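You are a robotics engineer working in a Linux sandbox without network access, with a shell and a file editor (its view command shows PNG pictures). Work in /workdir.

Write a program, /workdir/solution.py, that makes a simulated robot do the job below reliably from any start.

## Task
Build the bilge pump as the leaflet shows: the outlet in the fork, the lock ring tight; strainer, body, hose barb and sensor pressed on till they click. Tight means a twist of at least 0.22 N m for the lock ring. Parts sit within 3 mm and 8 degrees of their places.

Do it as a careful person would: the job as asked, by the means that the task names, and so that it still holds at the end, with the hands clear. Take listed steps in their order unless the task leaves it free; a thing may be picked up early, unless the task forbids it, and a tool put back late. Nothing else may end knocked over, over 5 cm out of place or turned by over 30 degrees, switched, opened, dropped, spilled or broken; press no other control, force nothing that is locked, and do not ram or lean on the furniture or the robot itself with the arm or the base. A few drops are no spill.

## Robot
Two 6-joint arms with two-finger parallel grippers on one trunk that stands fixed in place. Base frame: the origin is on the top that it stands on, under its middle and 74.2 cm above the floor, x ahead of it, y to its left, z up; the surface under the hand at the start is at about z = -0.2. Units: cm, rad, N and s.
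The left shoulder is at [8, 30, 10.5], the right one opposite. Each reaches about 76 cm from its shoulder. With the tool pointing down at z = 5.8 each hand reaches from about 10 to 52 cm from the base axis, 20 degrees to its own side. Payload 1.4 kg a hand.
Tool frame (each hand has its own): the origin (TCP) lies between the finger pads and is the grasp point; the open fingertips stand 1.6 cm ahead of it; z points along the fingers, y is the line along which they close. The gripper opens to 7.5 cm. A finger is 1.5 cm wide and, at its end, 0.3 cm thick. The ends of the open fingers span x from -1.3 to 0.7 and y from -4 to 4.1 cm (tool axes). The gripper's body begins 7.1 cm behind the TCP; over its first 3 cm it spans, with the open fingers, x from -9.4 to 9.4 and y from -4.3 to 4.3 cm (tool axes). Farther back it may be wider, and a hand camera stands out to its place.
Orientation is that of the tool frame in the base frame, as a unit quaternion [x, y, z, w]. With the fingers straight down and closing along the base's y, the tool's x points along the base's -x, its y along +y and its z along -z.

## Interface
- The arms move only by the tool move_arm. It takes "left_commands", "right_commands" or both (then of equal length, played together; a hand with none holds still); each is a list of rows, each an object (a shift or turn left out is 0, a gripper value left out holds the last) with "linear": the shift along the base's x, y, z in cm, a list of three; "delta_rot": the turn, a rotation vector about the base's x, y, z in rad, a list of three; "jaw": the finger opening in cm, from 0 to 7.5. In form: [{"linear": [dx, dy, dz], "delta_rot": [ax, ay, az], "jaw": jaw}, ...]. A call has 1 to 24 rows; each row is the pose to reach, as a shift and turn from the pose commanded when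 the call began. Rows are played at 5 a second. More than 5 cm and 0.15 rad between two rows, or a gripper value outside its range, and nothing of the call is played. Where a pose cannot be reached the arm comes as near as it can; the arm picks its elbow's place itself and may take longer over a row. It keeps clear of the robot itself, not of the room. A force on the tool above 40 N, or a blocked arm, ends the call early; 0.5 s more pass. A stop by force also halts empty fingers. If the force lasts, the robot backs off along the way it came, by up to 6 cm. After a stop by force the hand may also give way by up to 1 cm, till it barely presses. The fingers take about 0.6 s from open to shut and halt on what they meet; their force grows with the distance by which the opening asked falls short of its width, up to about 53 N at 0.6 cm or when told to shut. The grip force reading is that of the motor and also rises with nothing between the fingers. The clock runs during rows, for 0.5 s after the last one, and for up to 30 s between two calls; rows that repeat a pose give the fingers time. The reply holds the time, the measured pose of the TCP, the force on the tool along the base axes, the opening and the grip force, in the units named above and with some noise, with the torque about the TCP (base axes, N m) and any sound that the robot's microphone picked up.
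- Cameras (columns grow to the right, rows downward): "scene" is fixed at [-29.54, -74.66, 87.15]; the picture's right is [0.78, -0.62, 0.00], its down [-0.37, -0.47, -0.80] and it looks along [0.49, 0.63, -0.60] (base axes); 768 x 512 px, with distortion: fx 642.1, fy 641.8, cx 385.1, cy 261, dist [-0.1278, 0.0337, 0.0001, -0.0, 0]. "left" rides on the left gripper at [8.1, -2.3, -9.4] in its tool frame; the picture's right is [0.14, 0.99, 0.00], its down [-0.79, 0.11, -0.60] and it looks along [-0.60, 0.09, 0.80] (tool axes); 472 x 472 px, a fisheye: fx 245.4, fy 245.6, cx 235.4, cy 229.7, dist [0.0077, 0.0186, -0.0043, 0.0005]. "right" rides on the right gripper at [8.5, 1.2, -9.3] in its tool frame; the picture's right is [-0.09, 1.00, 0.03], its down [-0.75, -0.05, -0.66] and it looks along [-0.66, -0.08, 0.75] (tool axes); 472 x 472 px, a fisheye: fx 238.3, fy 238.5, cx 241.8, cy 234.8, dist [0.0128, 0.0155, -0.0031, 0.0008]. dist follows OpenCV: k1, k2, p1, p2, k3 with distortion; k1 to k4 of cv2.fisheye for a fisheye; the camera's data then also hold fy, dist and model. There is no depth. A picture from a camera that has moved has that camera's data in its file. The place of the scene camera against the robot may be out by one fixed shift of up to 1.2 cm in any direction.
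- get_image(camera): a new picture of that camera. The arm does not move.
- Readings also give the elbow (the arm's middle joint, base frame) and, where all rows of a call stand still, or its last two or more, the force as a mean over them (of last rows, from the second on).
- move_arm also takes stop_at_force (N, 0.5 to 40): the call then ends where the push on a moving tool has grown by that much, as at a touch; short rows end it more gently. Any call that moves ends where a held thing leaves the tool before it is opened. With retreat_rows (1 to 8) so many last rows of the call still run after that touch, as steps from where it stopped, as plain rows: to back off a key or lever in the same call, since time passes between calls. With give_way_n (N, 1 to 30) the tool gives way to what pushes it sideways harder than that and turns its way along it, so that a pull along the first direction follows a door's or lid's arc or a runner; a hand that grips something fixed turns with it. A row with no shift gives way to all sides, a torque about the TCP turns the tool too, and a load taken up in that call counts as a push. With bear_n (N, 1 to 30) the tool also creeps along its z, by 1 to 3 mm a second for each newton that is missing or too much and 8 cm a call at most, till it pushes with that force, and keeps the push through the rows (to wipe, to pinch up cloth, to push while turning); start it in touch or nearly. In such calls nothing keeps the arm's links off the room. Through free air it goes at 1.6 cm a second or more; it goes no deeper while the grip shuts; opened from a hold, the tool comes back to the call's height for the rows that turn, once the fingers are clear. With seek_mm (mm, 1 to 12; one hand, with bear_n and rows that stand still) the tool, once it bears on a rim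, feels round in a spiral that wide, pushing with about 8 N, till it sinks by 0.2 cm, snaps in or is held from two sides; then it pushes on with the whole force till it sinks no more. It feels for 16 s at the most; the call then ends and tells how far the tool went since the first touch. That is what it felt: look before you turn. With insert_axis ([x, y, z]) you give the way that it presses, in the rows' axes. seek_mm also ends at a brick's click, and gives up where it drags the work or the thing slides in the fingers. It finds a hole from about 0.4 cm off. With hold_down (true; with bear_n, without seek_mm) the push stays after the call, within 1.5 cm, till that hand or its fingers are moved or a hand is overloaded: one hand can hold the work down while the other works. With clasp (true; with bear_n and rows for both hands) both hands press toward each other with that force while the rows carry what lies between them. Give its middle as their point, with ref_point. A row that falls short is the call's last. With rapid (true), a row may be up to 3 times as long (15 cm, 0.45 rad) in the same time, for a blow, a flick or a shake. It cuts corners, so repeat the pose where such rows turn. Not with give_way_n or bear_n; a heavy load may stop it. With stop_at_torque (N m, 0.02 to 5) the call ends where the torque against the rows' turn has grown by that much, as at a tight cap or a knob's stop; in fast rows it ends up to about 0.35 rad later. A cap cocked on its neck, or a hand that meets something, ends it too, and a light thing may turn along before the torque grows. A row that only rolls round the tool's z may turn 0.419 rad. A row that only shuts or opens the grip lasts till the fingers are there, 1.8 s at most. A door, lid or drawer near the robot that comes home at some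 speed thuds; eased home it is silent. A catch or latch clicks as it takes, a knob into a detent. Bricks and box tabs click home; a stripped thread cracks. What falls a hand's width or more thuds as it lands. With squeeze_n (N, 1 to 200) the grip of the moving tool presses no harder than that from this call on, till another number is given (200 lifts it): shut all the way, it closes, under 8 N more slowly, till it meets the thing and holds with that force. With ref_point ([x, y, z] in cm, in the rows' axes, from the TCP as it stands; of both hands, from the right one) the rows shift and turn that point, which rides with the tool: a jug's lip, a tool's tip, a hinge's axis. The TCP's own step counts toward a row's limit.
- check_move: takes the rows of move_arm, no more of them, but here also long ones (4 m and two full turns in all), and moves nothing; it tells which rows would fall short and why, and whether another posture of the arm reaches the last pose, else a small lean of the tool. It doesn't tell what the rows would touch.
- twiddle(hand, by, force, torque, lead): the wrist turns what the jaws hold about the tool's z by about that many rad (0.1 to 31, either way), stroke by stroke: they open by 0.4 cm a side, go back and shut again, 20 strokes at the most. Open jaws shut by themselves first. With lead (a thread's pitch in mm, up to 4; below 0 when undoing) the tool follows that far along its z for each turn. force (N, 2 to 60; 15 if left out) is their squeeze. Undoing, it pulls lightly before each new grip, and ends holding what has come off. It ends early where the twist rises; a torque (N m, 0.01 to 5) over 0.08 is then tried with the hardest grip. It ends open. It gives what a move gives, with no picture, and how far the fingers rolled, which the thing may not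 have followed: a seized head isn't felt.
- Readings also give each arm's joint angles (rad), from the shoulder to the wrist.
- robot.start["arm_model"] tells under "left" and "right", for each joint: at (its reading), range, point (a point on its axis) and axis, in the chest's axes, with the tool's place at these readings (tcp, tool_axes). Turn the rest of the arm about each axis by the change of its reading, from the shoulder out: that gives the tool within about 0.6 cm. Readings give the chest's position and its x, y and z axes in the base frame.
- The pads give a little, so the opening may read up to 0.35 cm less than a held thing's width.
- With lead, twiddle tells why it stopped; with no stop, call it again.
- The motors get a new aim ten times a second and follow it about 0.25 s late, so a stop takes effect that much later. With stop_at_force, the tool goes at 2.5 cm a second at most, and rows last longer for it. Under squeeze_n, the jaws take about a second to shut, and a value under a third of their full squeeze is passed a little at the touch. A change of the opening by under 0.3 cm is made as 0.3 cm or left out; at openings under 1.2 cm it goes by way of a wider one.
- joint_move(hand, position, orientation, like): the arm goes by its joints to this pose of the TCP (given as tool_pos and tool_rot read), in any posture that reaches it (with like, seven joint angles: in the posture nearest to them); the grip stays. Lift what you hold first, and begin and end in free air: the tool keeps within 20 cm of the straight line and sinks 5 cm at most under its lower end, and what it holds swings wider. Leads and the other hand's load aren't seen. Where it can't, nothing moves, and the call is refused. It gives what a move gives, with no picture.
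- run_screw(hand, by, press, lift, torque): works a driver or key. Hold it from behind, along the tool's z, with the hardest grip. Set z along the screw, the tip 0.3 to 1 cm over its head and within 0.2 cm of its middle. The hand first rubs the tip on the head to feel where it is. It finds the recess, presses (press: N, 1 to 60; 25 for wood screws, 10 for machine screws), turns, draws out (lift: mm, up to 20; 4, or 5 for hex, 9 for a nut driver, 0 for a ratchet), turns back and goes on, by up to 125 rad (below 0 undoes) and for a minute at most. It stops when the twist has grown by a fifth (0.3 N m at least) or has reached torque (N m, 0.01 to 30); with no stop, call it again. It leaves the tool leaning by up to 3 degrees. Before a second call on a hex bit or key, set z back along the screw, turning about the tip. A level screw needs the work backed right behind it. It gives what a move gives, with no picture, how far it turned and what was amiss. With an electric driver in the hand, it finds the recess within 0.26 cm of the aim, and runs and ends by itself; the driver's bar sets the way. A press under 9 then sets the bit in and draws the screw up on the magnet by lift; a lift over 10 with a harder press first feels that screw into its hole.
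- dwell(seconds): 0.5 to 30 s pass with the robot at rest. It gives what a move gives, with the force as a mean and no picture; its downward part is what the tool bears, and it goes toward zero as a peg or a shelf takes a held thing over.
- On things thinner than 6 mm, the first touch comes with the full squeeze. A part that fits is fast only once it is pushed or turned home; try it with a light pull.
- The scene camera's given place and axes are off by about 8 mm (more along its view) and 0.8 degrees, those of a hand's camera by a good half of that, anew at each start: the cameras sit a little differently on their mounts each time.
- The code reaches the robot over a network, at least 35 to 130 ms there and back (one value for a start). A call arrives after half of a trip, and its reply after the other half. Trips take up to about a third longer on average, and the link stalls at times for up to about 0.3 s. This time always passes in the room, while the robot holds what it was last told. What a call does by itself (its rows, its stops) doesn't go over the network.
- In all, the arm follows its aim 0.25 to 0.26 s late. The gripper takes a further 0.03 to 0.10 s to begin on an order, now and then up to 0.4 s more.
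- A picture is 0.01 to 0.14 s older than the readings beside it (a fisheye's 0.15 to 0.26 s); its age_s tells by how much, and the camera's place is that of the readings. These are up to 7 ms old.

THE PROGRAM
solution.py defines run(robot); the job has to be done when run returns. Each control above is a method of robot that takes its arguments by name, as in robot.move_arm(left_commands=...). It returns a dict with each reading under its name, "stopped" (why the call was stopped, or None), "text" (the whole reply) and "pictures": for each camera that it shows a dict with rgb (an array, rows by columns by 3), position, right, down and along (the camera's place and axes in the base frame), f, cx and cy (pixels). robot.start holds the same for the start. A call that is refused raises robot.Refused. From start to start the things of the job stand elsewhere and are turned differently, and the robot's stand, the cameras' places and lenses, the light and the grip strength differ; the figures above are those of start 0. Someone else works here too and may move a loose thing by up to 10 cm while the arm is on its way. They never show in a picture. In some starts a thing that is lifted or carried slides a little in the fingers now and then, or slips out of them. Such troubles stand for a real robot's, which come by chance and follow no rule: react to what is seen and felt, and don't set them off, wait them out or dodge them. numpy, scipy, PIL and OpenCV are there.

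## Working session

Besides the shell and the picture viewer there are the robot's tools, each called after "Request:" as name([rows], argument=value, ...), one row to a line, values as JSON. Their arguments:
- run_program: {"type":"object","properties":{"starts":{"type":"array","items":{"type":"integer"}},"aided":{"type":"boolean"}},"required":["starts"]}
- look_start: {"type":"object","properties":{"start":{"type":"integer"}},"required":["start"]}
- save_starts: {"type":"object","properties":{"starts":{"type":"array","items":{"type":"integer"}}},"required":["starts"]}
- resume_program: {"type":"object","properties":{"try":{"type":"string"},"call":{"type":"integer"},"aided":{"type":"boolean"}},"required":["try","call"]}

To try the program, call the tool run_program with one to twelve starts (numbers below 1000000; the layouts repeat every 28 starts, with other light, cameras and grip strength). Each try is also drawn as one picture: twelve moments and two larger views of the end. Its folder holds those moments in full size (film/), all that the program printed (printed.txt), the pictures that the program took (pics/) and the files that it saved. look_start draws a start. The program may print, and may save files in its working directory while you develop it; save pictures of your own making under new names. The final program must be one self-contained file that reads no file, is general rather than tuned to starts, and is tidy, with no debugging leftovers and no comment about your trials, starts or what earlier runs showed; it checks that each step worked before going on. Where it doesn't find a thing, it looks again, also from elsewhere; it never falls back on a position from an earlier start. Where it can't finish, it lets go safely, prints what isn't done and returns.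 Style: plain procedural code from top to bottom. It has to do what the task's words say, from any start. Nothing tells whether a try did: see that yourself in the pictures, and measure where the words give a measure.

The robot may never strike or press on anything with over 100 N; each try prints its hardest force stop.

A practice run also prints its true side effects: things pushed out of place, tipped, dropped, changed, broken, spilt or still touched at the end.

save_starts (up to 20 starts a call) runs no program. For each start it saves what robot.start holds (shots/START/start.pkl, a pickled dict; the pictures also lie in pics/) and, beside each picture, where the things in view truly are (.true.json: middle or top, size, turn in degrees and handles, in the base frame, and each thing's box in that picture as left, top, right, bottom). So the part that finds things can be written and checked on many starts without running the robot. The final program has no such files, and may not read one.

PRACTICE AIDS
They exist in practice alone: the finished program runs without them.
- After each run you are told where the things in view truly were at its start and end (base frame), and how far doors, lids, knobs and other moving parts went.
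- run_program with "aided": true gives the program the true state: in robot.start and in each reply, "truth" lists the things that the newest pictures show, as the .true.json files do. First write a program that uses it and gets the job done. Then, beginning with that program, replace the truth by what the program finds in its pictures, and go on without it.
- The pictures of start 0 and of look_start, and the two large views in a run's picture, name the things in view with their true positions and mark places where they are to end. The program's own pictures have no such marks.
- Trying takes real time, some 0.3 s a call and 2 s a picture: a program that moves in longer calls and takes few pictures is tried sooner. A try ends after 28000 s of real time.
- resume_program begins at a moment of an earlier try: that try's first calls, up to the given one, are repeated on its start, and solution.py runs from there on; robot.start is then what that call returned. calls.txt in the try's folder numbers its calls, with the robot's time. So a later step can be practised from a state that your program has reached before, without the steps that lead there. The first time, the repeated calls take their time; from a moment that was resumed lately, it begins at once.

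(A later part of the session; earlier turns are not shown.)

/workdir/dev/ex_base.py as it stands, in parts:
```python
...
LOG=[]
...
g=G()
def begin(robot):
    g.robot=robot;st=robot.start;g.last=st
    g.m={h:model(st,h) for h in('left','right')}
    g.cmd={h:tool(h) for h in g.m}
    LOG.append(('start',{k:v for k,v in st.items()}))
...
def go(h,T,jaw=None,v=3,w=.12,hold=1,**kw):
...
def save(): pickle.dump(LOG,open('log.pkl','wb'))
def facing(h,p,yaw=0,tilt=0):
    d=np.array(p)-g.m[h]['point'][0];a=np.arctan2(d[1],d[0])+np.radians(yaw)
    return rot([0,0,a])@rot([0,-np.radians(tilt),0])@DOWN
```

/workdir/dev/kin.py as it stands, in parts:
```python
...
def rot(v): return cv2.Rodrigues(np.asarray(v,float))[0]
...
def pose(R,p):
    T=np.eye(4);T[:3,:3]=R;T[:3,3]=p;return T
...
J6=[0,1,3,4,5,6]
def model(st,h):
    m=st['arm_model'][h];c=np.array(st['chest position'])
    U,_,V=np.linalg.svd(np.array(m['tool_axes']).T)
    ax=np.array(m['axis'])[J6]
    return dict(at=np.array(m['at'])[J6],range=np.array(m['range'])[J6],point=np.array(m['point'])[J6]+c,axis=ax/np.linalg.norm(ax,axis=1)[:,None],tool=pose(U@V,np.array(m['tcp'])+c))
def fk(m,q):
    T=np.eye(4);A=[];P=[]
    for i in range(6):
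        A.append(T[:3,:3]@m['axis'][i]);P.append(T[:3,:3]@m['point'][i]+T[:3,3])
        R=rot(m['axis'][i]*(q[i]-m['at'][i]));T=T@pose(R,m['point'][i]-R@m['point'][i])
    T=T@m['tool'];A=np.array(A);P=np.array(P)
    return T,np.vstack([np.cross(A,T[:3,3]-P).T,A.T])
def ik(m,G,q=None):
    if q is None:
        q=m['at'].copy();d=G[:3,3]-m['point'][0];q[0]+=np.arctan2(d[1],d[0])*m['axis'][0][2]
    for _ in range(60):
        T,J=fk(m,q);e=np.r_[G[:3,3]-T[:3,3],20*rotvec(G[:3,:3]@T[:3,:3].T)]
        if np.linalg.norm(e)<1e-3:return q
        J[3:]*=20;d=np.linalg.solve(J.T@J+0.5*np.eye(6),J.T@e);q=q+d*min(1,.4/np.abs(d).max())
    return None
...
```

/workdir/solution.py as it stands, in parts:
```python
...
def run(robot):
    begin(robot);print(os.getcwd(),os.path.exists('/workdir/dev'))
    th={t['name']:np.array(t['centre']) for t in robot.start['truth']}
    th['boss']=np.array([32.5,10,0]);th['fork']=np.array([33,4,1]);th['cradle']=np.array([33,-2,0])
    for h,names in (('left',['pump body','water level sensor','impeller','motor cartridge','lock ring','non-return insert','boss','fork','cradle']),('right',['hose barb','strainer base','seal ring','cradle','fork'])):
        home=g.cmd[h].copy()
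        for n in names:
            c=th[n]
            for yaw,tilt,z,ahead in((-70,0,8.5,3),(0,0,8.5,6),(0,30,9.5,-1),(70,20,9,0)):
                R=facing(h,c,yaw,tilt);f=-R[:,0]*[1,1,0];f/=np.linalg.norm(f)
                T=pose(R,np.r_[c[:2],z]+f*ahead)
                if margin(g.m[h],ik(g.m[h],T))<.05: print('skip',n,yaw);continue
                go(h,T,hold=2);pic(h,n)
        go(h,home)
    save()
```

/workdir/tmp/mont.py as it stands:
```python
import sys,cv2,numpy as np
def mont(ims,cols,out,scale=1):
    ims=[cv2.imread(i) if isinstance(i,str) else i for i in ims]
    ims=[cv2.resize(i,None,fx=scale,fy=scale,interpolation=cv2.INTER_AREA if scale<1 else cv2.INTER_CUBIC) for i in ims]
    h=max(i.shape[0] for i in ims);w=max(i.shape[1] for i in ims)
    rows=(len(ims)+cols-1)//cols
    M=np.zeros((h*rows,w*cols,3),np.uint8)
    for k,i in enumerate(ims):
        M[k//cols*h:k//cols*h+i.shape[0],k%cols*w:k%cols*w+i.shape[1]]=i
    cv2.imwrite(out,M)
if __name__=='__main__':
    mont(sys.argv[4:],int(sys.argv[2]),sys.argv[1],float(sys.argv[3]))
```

View /workdir/tmp/m1.png

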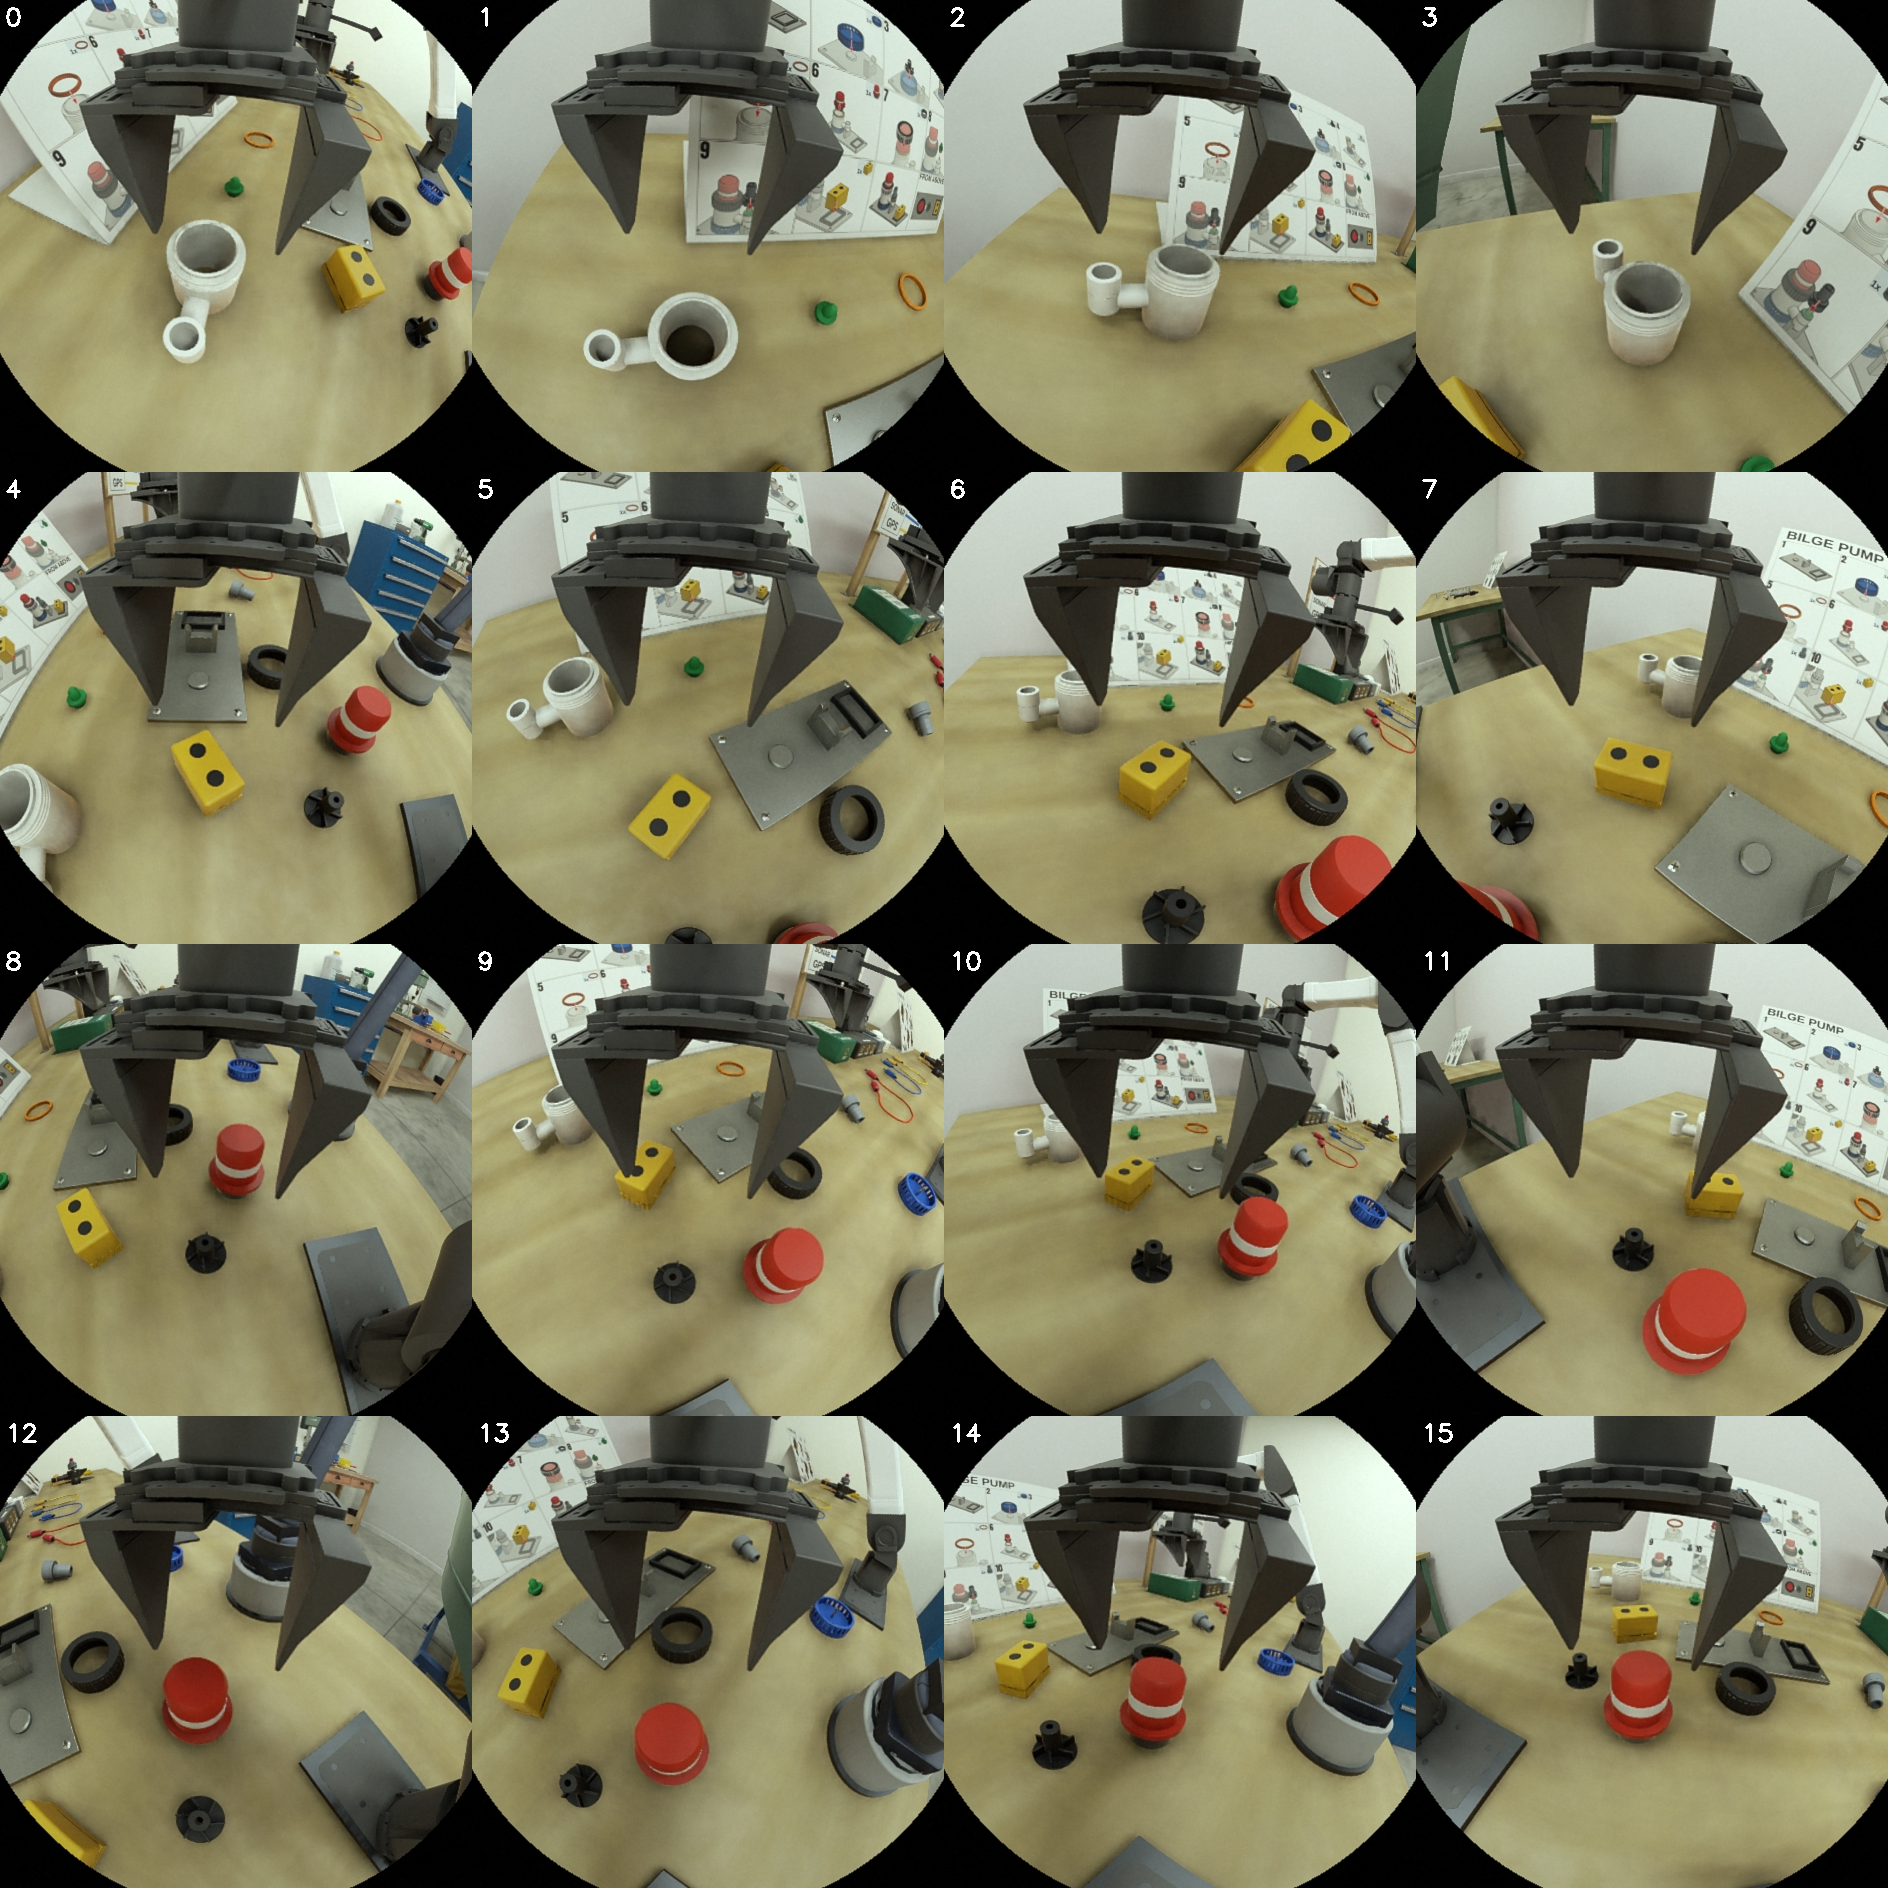

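View /workdir/tmp/m2.png

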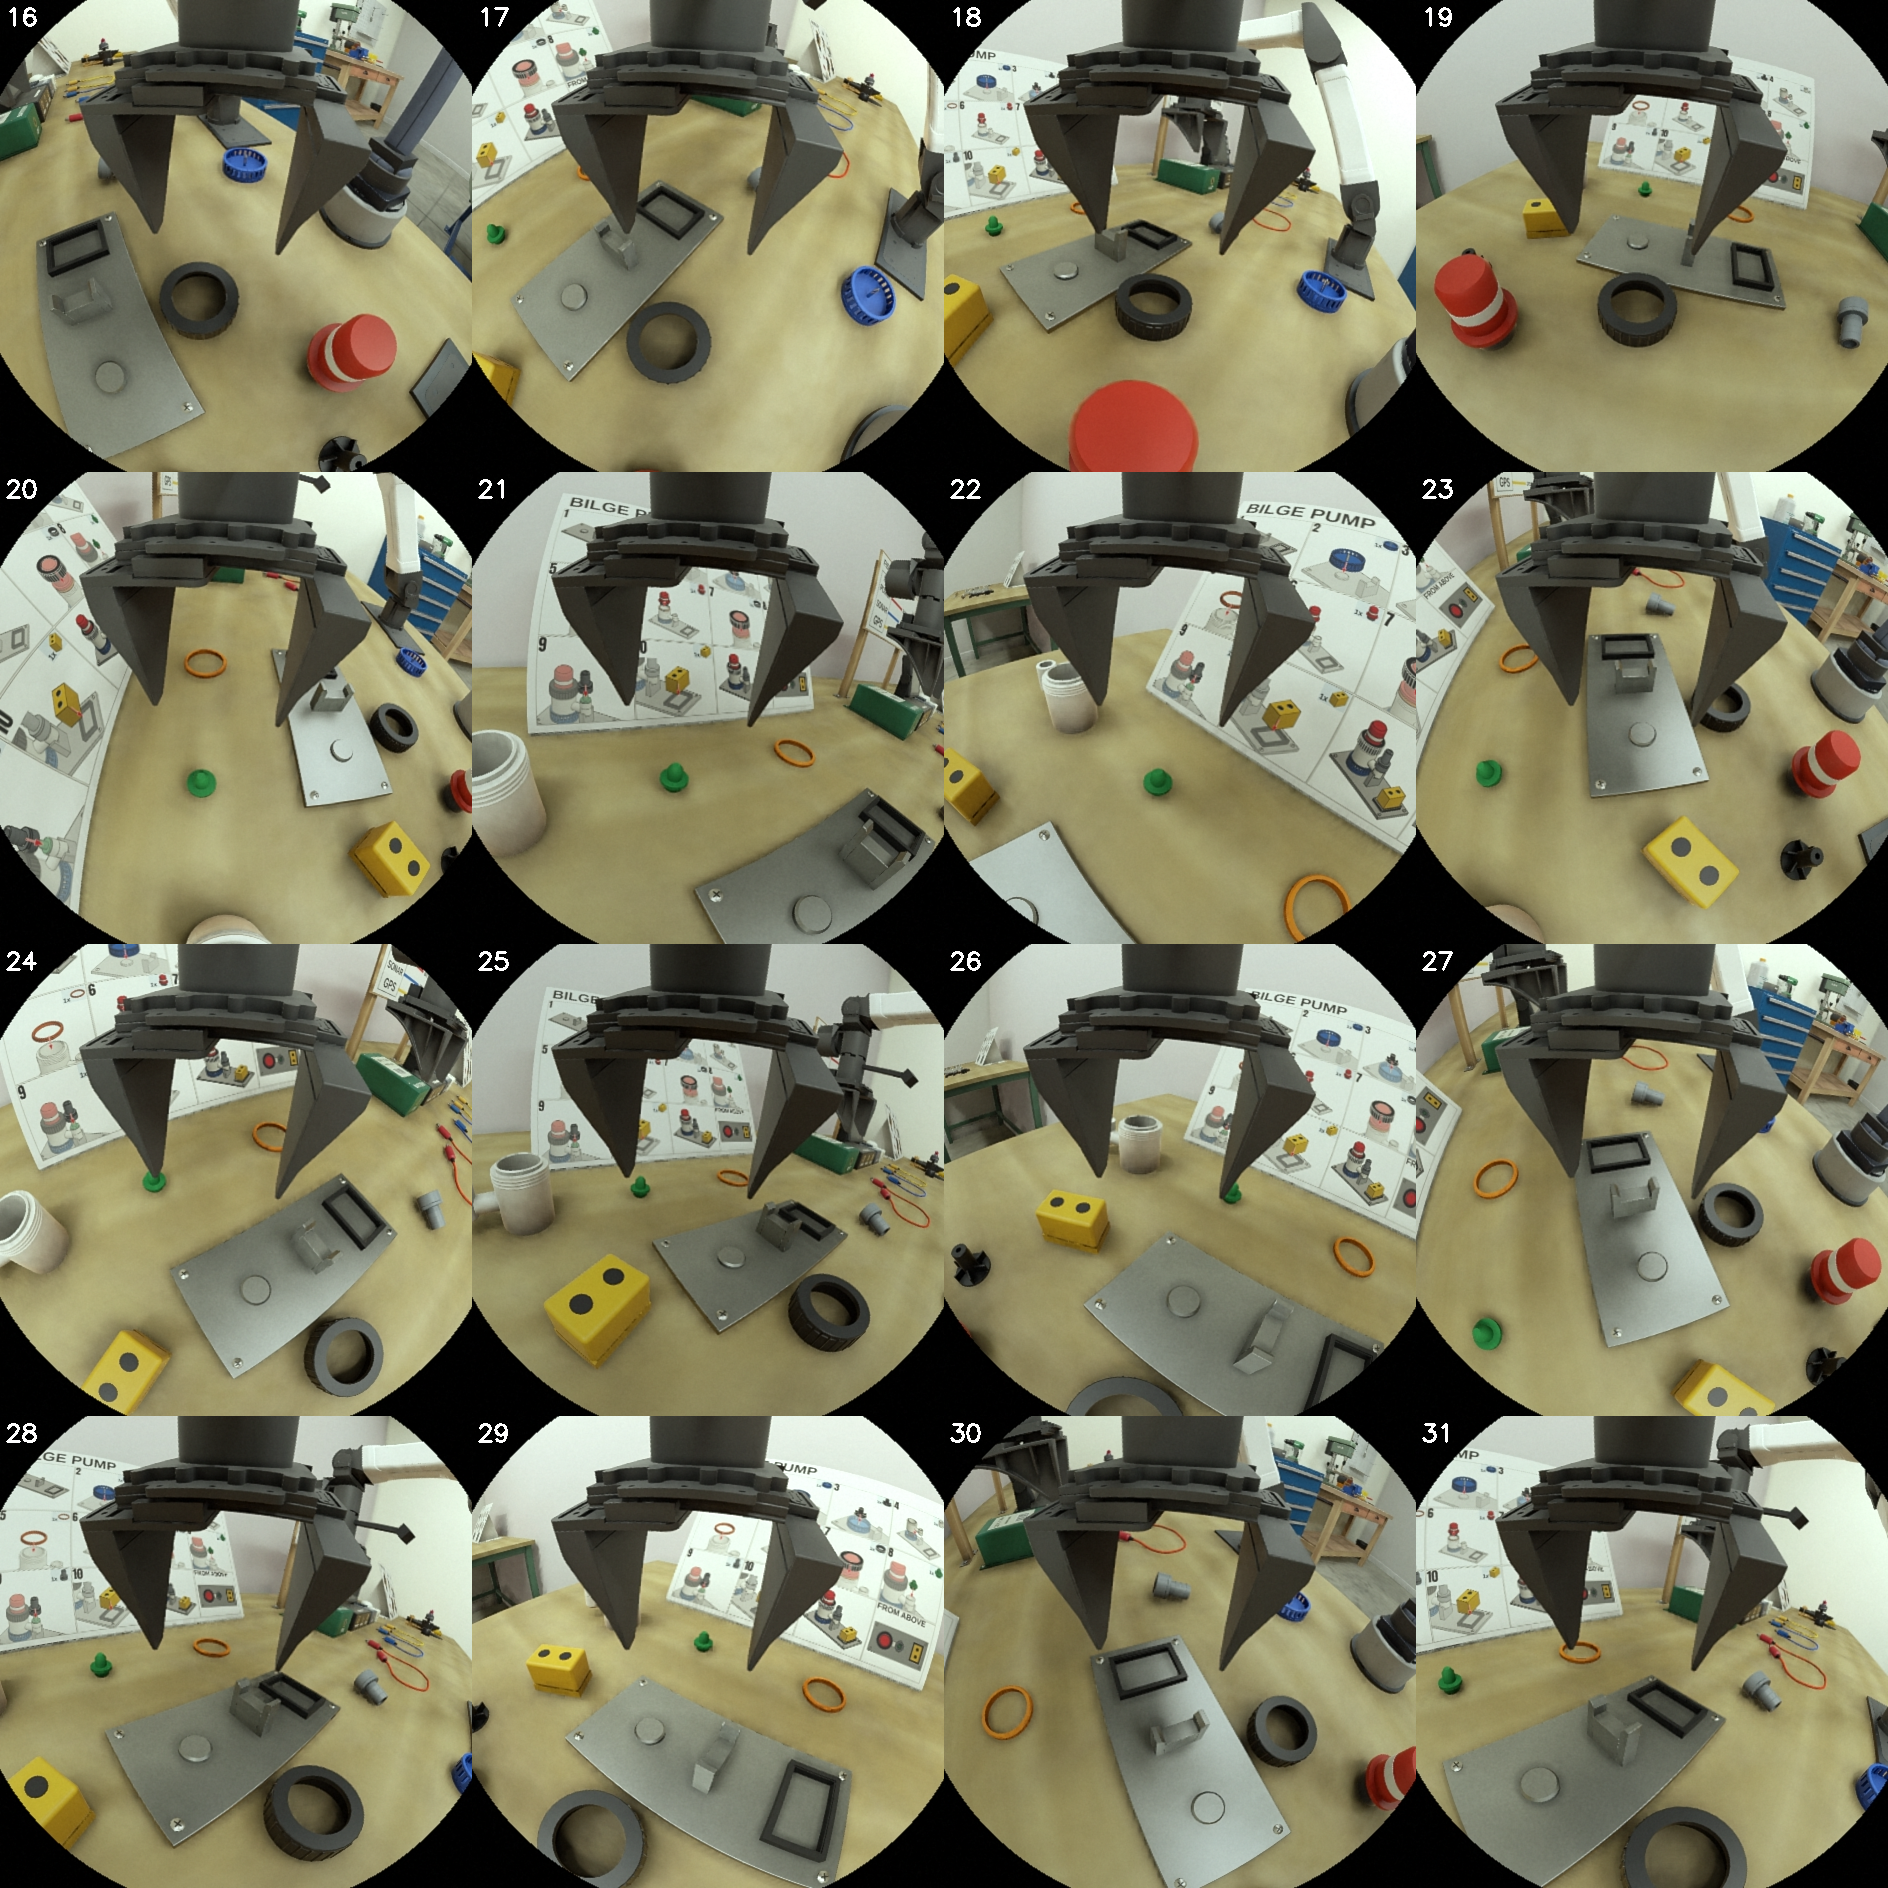

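View /workdir/tmp/m3.png

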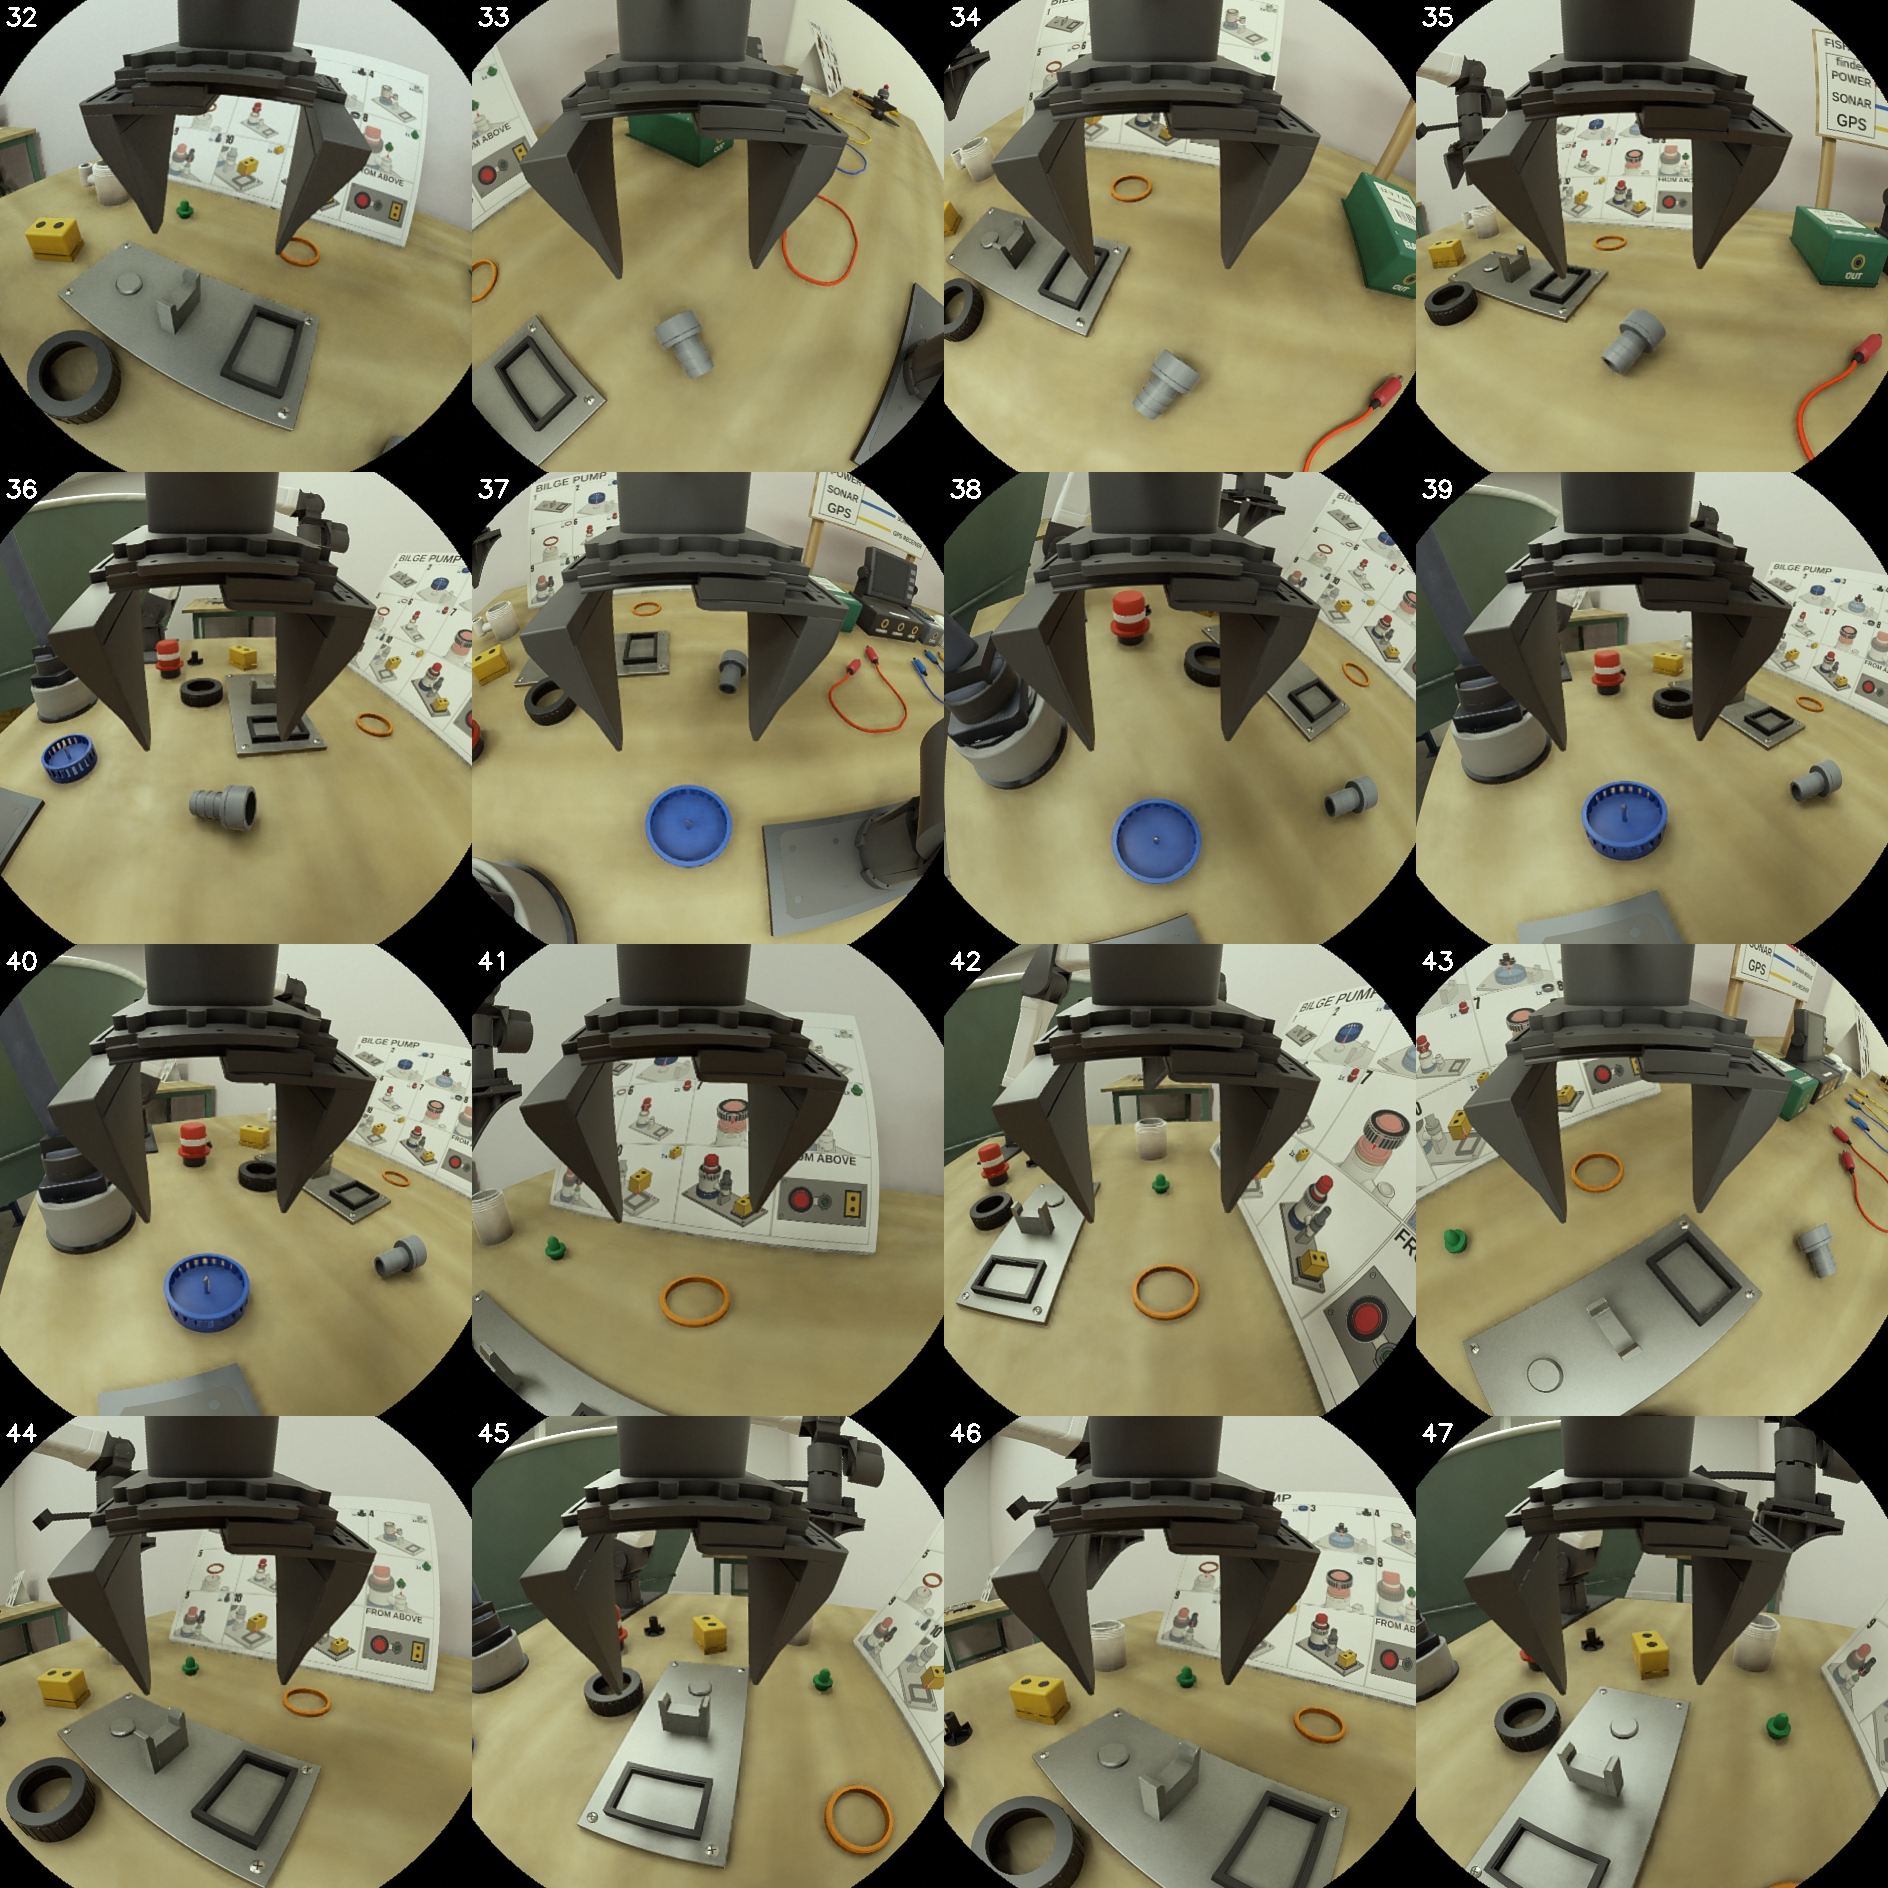

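```bash
cd /workdir
cat > dev/cam.py <<'E'
from kin import *
def campose(p):
    U,_,V=np.linalg.svd(np.array([p['right'],p['down'],p['along']]).T);return pose(U@V,p['position'])
def project(p,X):
    r=np.hypot(X[...,0],X[...,1])+1e-9;t=np.arctan2(r,X[...,2]);k=p['dist'];t2=t*t
    d=t*(1+t2*(k[0]+t2*(k[1]+t2*(k[2]+t2*k[3]))))/r
    return np.stack([p['cx']+p['f']*d*X[...,0],p['cy']+p['fy']*d*X[...,1]],-1)
def rays(p,uv):
    x=(uv[...,0]-p['cx'])/p['f'];y=(uv[...,1]-p['cy'])/p['fy'];d=np.hypot(x,y)+1e-9;t=d.copy();k=p['dist']
    for _ in range(8):
        t2=t*t;t=d/(1+t2*(k[0]+t2*(k[1]+t2*(k[2]+t2*k[3]))))
    return np.stack([np.sin(t)*x/d,np.sin(t)*y/d,np.cos(t)],-1)
def apply(T,X): return X@T[:3,:3].T+T[:3,3]
E
cat > dev/sfm.py <<'E'
import sys;sys.path.insert(0,'/workdir/dev')
from cam import *
from scipy.optimize import least_squares
import scipy.sparse as sp, scipy.sparse.linalg as spl
run=sys.argv[1]
L=pickle.load(open(run+'/log.pkl','rb'));st=L[0][1]
P=[l for l in L if l[0]=='pic']
masks={}
for h in('left','right'):
    S=np.array([p[3]['rgb'].max(2) for p in P if p[1]==h]);m=(np.percentile(S,60,axis=0)>105).astype(np.uint8)
    m=cv2.morphologyEx(m,cv2.MORPH_OPEN,np.ones((9,9)));masks[h]=cv2.erode(m,np.ones((9,9)))
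sift=cv2.SIFT_create(contrastThreshold=0.015,enable_precise_upscale=True)
F=[]
for p in P:
    k,d=sift.detectAndCompute(cv2.cvtColor(p[3]['rgb'],cv2.COLOR_RGB2GRAY),masks[p[1]])
    keep=[i for i,a in enumerate(k) if a.size<10]
    uv=np.array([k[i].pt for i in keep]);d=d[keep];d=np.sqrt(d/d.sum(1,keepdims=True));F.append((uv,d,rays(p[3],uv)))
C=[campose(p[3]) for p in P]
M=[]
for i in range(len(P)):
  for j in range(i):
    S=F[i][1]@F[j][1].T;a=S.argmax(1);b=S.argmax(0);s=np.sort(S,1);D=np.sqrt(np.maximum(2-2*s[:,-2:],0))
    ok=np.where((b[a]==np.arange(len(a)))&(D[:,1]<.75*D[:,0]))[0]
    M+=[(i,j,k,a[k]) for k in ok]
M=np.array(M);print(len(M),np.mean([len(f[0]) for f in F]))
ra=np.array([F[i][2][k] for i,j,k,l in M]);rb=np.array([F[j][2][l] for i,j,k,l in M])
def epi(C,sel=slice(None)):
    C=np.array(C);A=C[M[sel,0]];B=C[M[sel,1]];a=np.einsum('nij,nj->ni',A[:,:3,:3],ra[sel]);b=np.einsum('nij,nj->ni',B[:,:3,:3],rb[sel]);t=A[:,:3,3]-B[:,:3,3]
    na=np.cross(t,a);nb=np.cross(t,b);return 230*(na*b).sum(1)/np.sqrt((na**2).sum(1)+(nb**2).sum(1)+1e-9)
ms={h:model(st,h) for h in masks}
Q=[np.array(p[4][p[1]+'_joint angles'])[J6] for p in P];TJ=[fk(ms[p[1]],q) for p,q in zip(P,Q)]
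def cams(x):
    out=[]
    for p,(T,J),c in zip(P,TJ,C):
        y=x[:12] if p[1]=='left' else x[12:24];d=J@y[:6];R=rot(d[3:])
        out.append(pose(R,T[:3,3]+d[:3]-R@T[:3,3])@c@pose(rot(y[9:12]),y[6:9]))
    return out
sig=np.tile([.03]*6+[.3]*3+[.01]*3,2);x=np.zeros(24)
for sc in(10,5,2,1):
    e=epi(cams(x));sel=np.abs(e)<4*sc;w=1/np.sqrt(1+(e[sel]/sc)**2)/sc*.2
    x=least_squares(lambda x:np.r_[epi(cams(x),sel)*w,x/sig],x,x_scale=sig).x
    print(sc,sel.mean(),np.median(np.abs(epi(cams(x),sel))))
print(x.reshape(2,12).round(3))
C1=cams(x);n=len(P)
def cams2(z): return [c@pose(rot(a[3:]),a[:3]) for c,a in zip(C1,z.reshape(-1,6))]
z=np.zeros(6*n);sg=np.tile([.3]*3+[.015]*3,n)
for sc in(2,1,.6,.4,.4):
    e=epi(cams2(z));sel=np.where(np.abs(e)<4*sc)[0];w=1/np.sqrt(1+(e[sel]/sc)**2)/sc
    Jm=np.zeros((len(sel),6*n),np.float32)
    for k in range(6*n):
        s=np.where((M[sel,0]==k//6)|(M[sel,1]==k//6))[0];dz=z.copy();dz[k]+=1e-5;Jm[s,k]=(epi(cams2(dz),sel[s])-e[sel[s]])/1e-5*w[s]
    z-=np.linalg.solve((Jm.T@Jm).astype(float)+np.diag(1/sg**2),Jm.T@(e[sel]*w)+z/sg**2)
    print(sc,len(sel)/len(e),np.median(np.abs(epi(cams2(z),sel))))
C2=cams2(z);print('resid std',z.reshape(-1,6).std(0).round(4))
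# tracks + full BA
good=M[np.abs(epi(C2))<1.0];par={}
def find(a):
    while par.setdefault(a,a)!=a:a=par[a]
    return a
for i,j,k,l in good:par[find((i,k))]=find((j,l))
tr={}
for a in list(par):tr.setdefault(find(a),[]).append(a)
X=[];O=[]
for t in tr.values():
    while len(t)>=3:
        d=np.array([C2[i][:3,:3]@F[i][2][k] for i,k in t]);o=np.array([C2[i][:3,3] for i,k in t]);A=np.eye(3)-d[:,:,None]*d[:,None]
        p=np.linalg.solve(A.sum(0)+1e-9*np.eye(3),np.einsum('nij,nj->i',A,o));v=p-o;ds=np.linalg.norm(v,axis=1);e=230*np.linalg.norm(v/ds[:,None]-d,axis=1)
        if e.max()<2.5:
            if ds.min()>6 and ds.max()<400:O+=[(i,k,len(X)) for i,k in t];X.append(p)
            break
        t.pop(e.argmax())
X=np.array(X);O=np.array(O);r0=np.array([F[i][2][k] for i,k,_ in O]);print(len(X),len(O))
for it in range(12):
    Cc=np.array(cams2(z))[O[:,0]];v=np.einsum('nji,nj->ni',Cc[:,:3,:3],X[O[:,2]]-Cc[:,:3,3]);d=np.linalg.norm(v,axis=1);u=v/d[:,None];e=(u-r0)*230
    w=1/np.sqrt(1+(e**2).sum(1)/.25)/.35;A=(np.eye(3)-u[:,:,None]*u[:,None])*(230*w/d)[:,None,None]
    K=np.cross(v[:,None],np.eye(3)).transpose(0,2,1)
    B=np.concatenate([-A,A@K,A@Cc[:,:3,:3].transpose(0,2,1)],2)
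    cols=np.concatenate([O[:,:1]*6+np.arange(6),6*n+O[:,2:]*3+np.arange(3)],1)
    Js=sp.csr_matrix((B.ravel(),(np.repeat(np.arange(3*len(O)),9),np.repeat(cols,3,0).ravel())),shape=(3*len(O),6*n+X.size))
    dx=spl.spsolve((Js.T@Js+sp.diags(np.r_[1/sg**2,np.full(X.size,1e-3)])).tocsc(),Js.T@(e*w[:,None]).ravel()+np.r_[z/sg**2,np.zeros(X.size)])
    z-=dx[:6*n];X-=dx[6*n:].reshape(-1,3)
print('BA med',np.median(np.linalg.norm(e,axis=1)),'resid std',z.reshape(-1,6).std(0).round(4),np.bincount(O[:,0]))
pickle.dump(dict(C=cams2(z),x=x,X=X,cnt=np.bincount(O[:,0],minlength=n)),open(run+'/sfm.pkl','wb'))
E
time python3 dev/sfm.py runs/005_start29; python3 dev/sfm.py runs/005_start1
```

```text
32053 568.75
10 0.8665647521292859 0.9446558621684424
5 0.7999875206688921 0.5617959272840206
2 0.7494150313543194 0.49474651591643426
1 0.7181543069291486 0.4529117265600368
[[-0.017  0.012  0.027  0.003 -0.054  0.024  0.181  0.221 -0.513  0.
  -0.003 -0.003]
 [-0.009  0.01   0.01   0.019 -0.008  0.003 -0.234  0.573 -0.065 -0.001
   0.004  0.008]]
2 0.7488534614544661 0.16433330030314056
1 0.7208373631173369 0.14206089456190324
0.6 0.7031479112719559 0.13256015678594046
0.4 0.6886406888590771 0.12636483580077393
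0.4 0.6881727139425327 0.12601977944497295
resid std [0.1163 0.0939 0.152  0.0037 0.0036 0.0032]
1301 7571
BA med 0.2023390042730623 resid std [0.1163 0.0981 0.1402 0.0036 0.0032 0.0034] [ 96 184 177  62 155 141 275 214 106 134 168 179  79 203 162 103 109 188
 192 126 155 247 177 164 185 308 245 145 316 264 112 228 201  43  43 159
 137  60 123 148 137 171  81 103 224 108 189  45]
34766 647.8125
10 0.8580509693378588 1.0762457756545718
5 0.7884427314042455 0.5792690915538736
2 0.7401196571362826 0.48314495139439684
1 0.7123914169015705 0.45032236446175294
[[-0.019  0.015  0.016  0.013 -0.056  0.039 -0.428  0.152  0.377 -0.003
  -0.003  0.006]
 [-0.006  0.014  0.003  0.026 -0.008  0.012  0.094  0.479  0.14  -0.007
   0.004  0.   ]]
2 0.7398320197894495 0.18953156857030629
1 0.7138008399010527 0.16369789933299644
0.6 0.6966576540297992 0.1535763414455234
0.4 0.6812402922395444 0.1460776979652703
0.4 0.6811540010354944 0.14490640902184646
resid std [0.1137 0.1132 0.1184 0.0032 0.0025 0.0032]
1372 8191
BA med 0.23044216838898635 resid std [0.1146 0.1318 0.1275 0.0036 0.0023 0.0032] [ 65 146 188  63 154 158 275 210 100 114 197 177 101 169 153 130 107 147
 193 185 144 248 178 139 193 320 220 126 337 258  79 257 250  43  88 172
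 194 102 197 194 199 200  88 147 266 152 282  86]
real	0m11.799s
user	0m17.123s
sys	0m0.532s
```

```bash
cd /workdir
cat > dev/ex2.py <<'E'
def run(robot):
    begin(robot);h='left'
    c=np.array([32,12,9.5]);T=pose(facing(h,c,0,0),c)
    go(h,T,jaw=3)
    for ax in range(3):
        for s in list(range(1,10))+list(range(8,-10,-1))+list(range(-8,1)):
            U=T.copy();U[ax,3]+=s*.15;go(h,U,hold=0)
    for ax in range(3):
        for s in list(range(1,6))+list(range(4,-6,-1))+list(range(-4,1)):
            U=T.copy();U[:3,:3]=T[:3,:3]@rot(np.eye(3)[ax]*s*.01);go(h,U,hold=0)
    r=robot.dwell(seconds=3);LOG.append(('move',h,g.cmd[h],r))
    save()
E
cat dev/kin.py dev/ex_base.py dev/ex2.py > solution.py
```

```text
(no output)
```

Request:
run_program(starts=[3], aided=true)

```text
start 3: the program ran to its end; ended at 142 s after 170 calls; force stops 0; side effects: none; picture: runs/006_start3/film.png
truly, at the start (base frame, cm): impeller middle [43.8, 18.6, 1.0], turned 23.0 degrees; seal ring middle [18.3, 6.0, 0.1], turned -169.0 degrees; motor cartridge middle [22.6, -29.7, 2.9], turned 64.0 degrees; non-return insert middle [45.8, -5.8, 0.9], turned -128.0 degrees; strainer base middle [46.2, 3.9, 1.0], turned -89.0 degrees; pump body middle [35.2, 22.8, 2.7], turned -136.0 degrees; lock ring middle [19.4, 15.8, 0.7], turned -2.0 degrees; hose barb middle [31.2, -16.1, 1.2], turned 2.0 degrees; water level sensor middle [40.8, -20.1, 1.5], turned -63.0 degrees; red plug middle [33.2, -36.9, 0.6], turned -95.0 degrees; red lead middle [23.5, -44.9, 0.1]; red plug middle [34.1, -56.8, 0.6], turned -120.0 degrees; blue plug middle [27.3, -56.4, 0.5], turned -101.0 degrees; leaflet middle [66.3, -3.4, 12.4], turned -90.0 degrees
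truly, at the end (base frame, cm): impeller middle [43.8, 18.6, 1.0], turned 23.0 degrees; seal ring middle [18.3, 6.0, 0.1], turned -169.0 degrees; motor cartridge middle [22.6, -29.7, 2.9], turned 64.0 degrees; non-return insert middle [45.8, -5.8, 0.9], turned -128.0 degrees; strainer base middle [46.2, 3.9, 1.0], turned -89.0 degrees; pump body middle [35.2, 22.8, 2.7], turned -136.0 degrees; lock ring middle [19.4, 15.8, 0.7], turned -2.0 degrees; hose barb middle [31.2, -16.1, 1.2], turned 2.0 degrees; water level sensor middle [40.8, -20.1, 1.5], turned -63.0 degrees; red plug middle [33.2, -36.9, 0.6], turned -95.0 degrees; red lead middle [23.5, -44.9, 0.1]; red plug middle [34.1, -56.8, 0.6], turned -120.0 degrees; blue plug middle [27.3, -56.4, 0.5], turned -101.0 degrees; leaflet middle [66.3, -3.4, 12.4], turned -90.0 degrees
```

```bash
cd /workdir; python3 -c "import matplotlib; print(matplotlib.__version__)"; cat > dev/plot.py <<'E'
import numpy as np,cv2
COL=[(200,0,0),(0,0,220),(0,150,0),(150,0,150),(0,140,200),(0,0,0)]
def plot(series,title='',w=600,h=260,dots=False):
    im=np.full((h,w,3),255,np.uint8);S=[(np.arange(len(s)),np.array(s)) if not isinstance(s,tuple) else s for s in series]
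    x0=min(np.min(s[0]) for s in S);x1=max(np.max(s[0]) for s in S)+1e-9;y0=min(np.min(s[1]) for s in S);y1=max(np.max(s[1]) for s in S)+1e-9
    f=lambda x,y:np.c_[50+(np.array(x)-x0)/(x1-x0)*(w-60),h-20-(np.array(y)-y0)/(y1-y0)*(h-40)].astype(np.int32)
    for y in np.linspace(y0,y1,5):
        p=f([x0,x1],[y,y]);cv2.line(im,p[0],p[1],(220,)*3);cv2.putText(im,'%.3g'%y,(0,p[0,1]+4),0,.38,(0,0,0))
    for x in np.linspace(x0,x1,5):cv2.putText(im,'%.3g'%x,(f([x],[y0])[0,0]-15,h-5),0,.38,(0,0,0))
    for k,s in enumerate(S):
        p=f(*s)
        if dots:
            for a in p:cv2.circle(im,a,2,COL[k%6],-1)
        else:cv2.polylines(im,[p],False,COL[k%6],1,cv2.LINE_AA)
    cv2.putText(im,title,(60,14),0,.5,(0,0,0));return im
E
cp tmp/mont.py dev/; python3 - <<'E'
import sys,glob;sys.path.insert(0,'/workdir/dev')
from kin import *;from plot import *;from mont import mont
L=pickle.load(open(sorted(glob.glob('runs/*_start3/log.pkl'))[-1],'rb'));st=L[0][1];m=model(st,'left')
M=[l for l in L if l[0]=='move']
qc=np.array([ik(m,l[2]) for l in M]);q=np.array([np.array(l[3]['left_joint angles'])[J6] for l in M])
pc=np.array([l[2][:3,3] for l in M]);p=np.array([l[3]['left_tool_pos'] for l in M]);F=np.array([l[3]['left_wrist_force'] for l in M]);Tq=np.array([l[3]['left_torque'] for l in M])
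tau=np.array([fk(m,a)[1].T@np.r_[f/100,t] for a,f,t in zip(q,F,Tq)])
print(np.abs(np.array([fk(m,a)[0][:3,3] for a in q])-p).max(0), M[-1][3]['time_s'])
mont([plot([qc[:,j]-qc[0,j],q[:,j]-qc[0,j]],'q%d'%j) for j in range(6)]+[plot([pc[:,j],p[:,j]],'xyz'[j]) for j in range(3)]+[plot(list(F.T),'F'),plot(list(tau.T[:3]),'tau'),plot(list(tau.T[3:]),'tau')],3,'tmp/m1.png')
E
```

```text
[0.09649842 0.05132293 0.07628957] 142.0Traceback (most recent call last):
  File "<string>", line 1, in <module>
    import matplotlib; print(matplotlib.__version__)
    ^^^^^^^^^^^^^^^^^
ModuleNotFoundError: No module named 'matplotlib'
```

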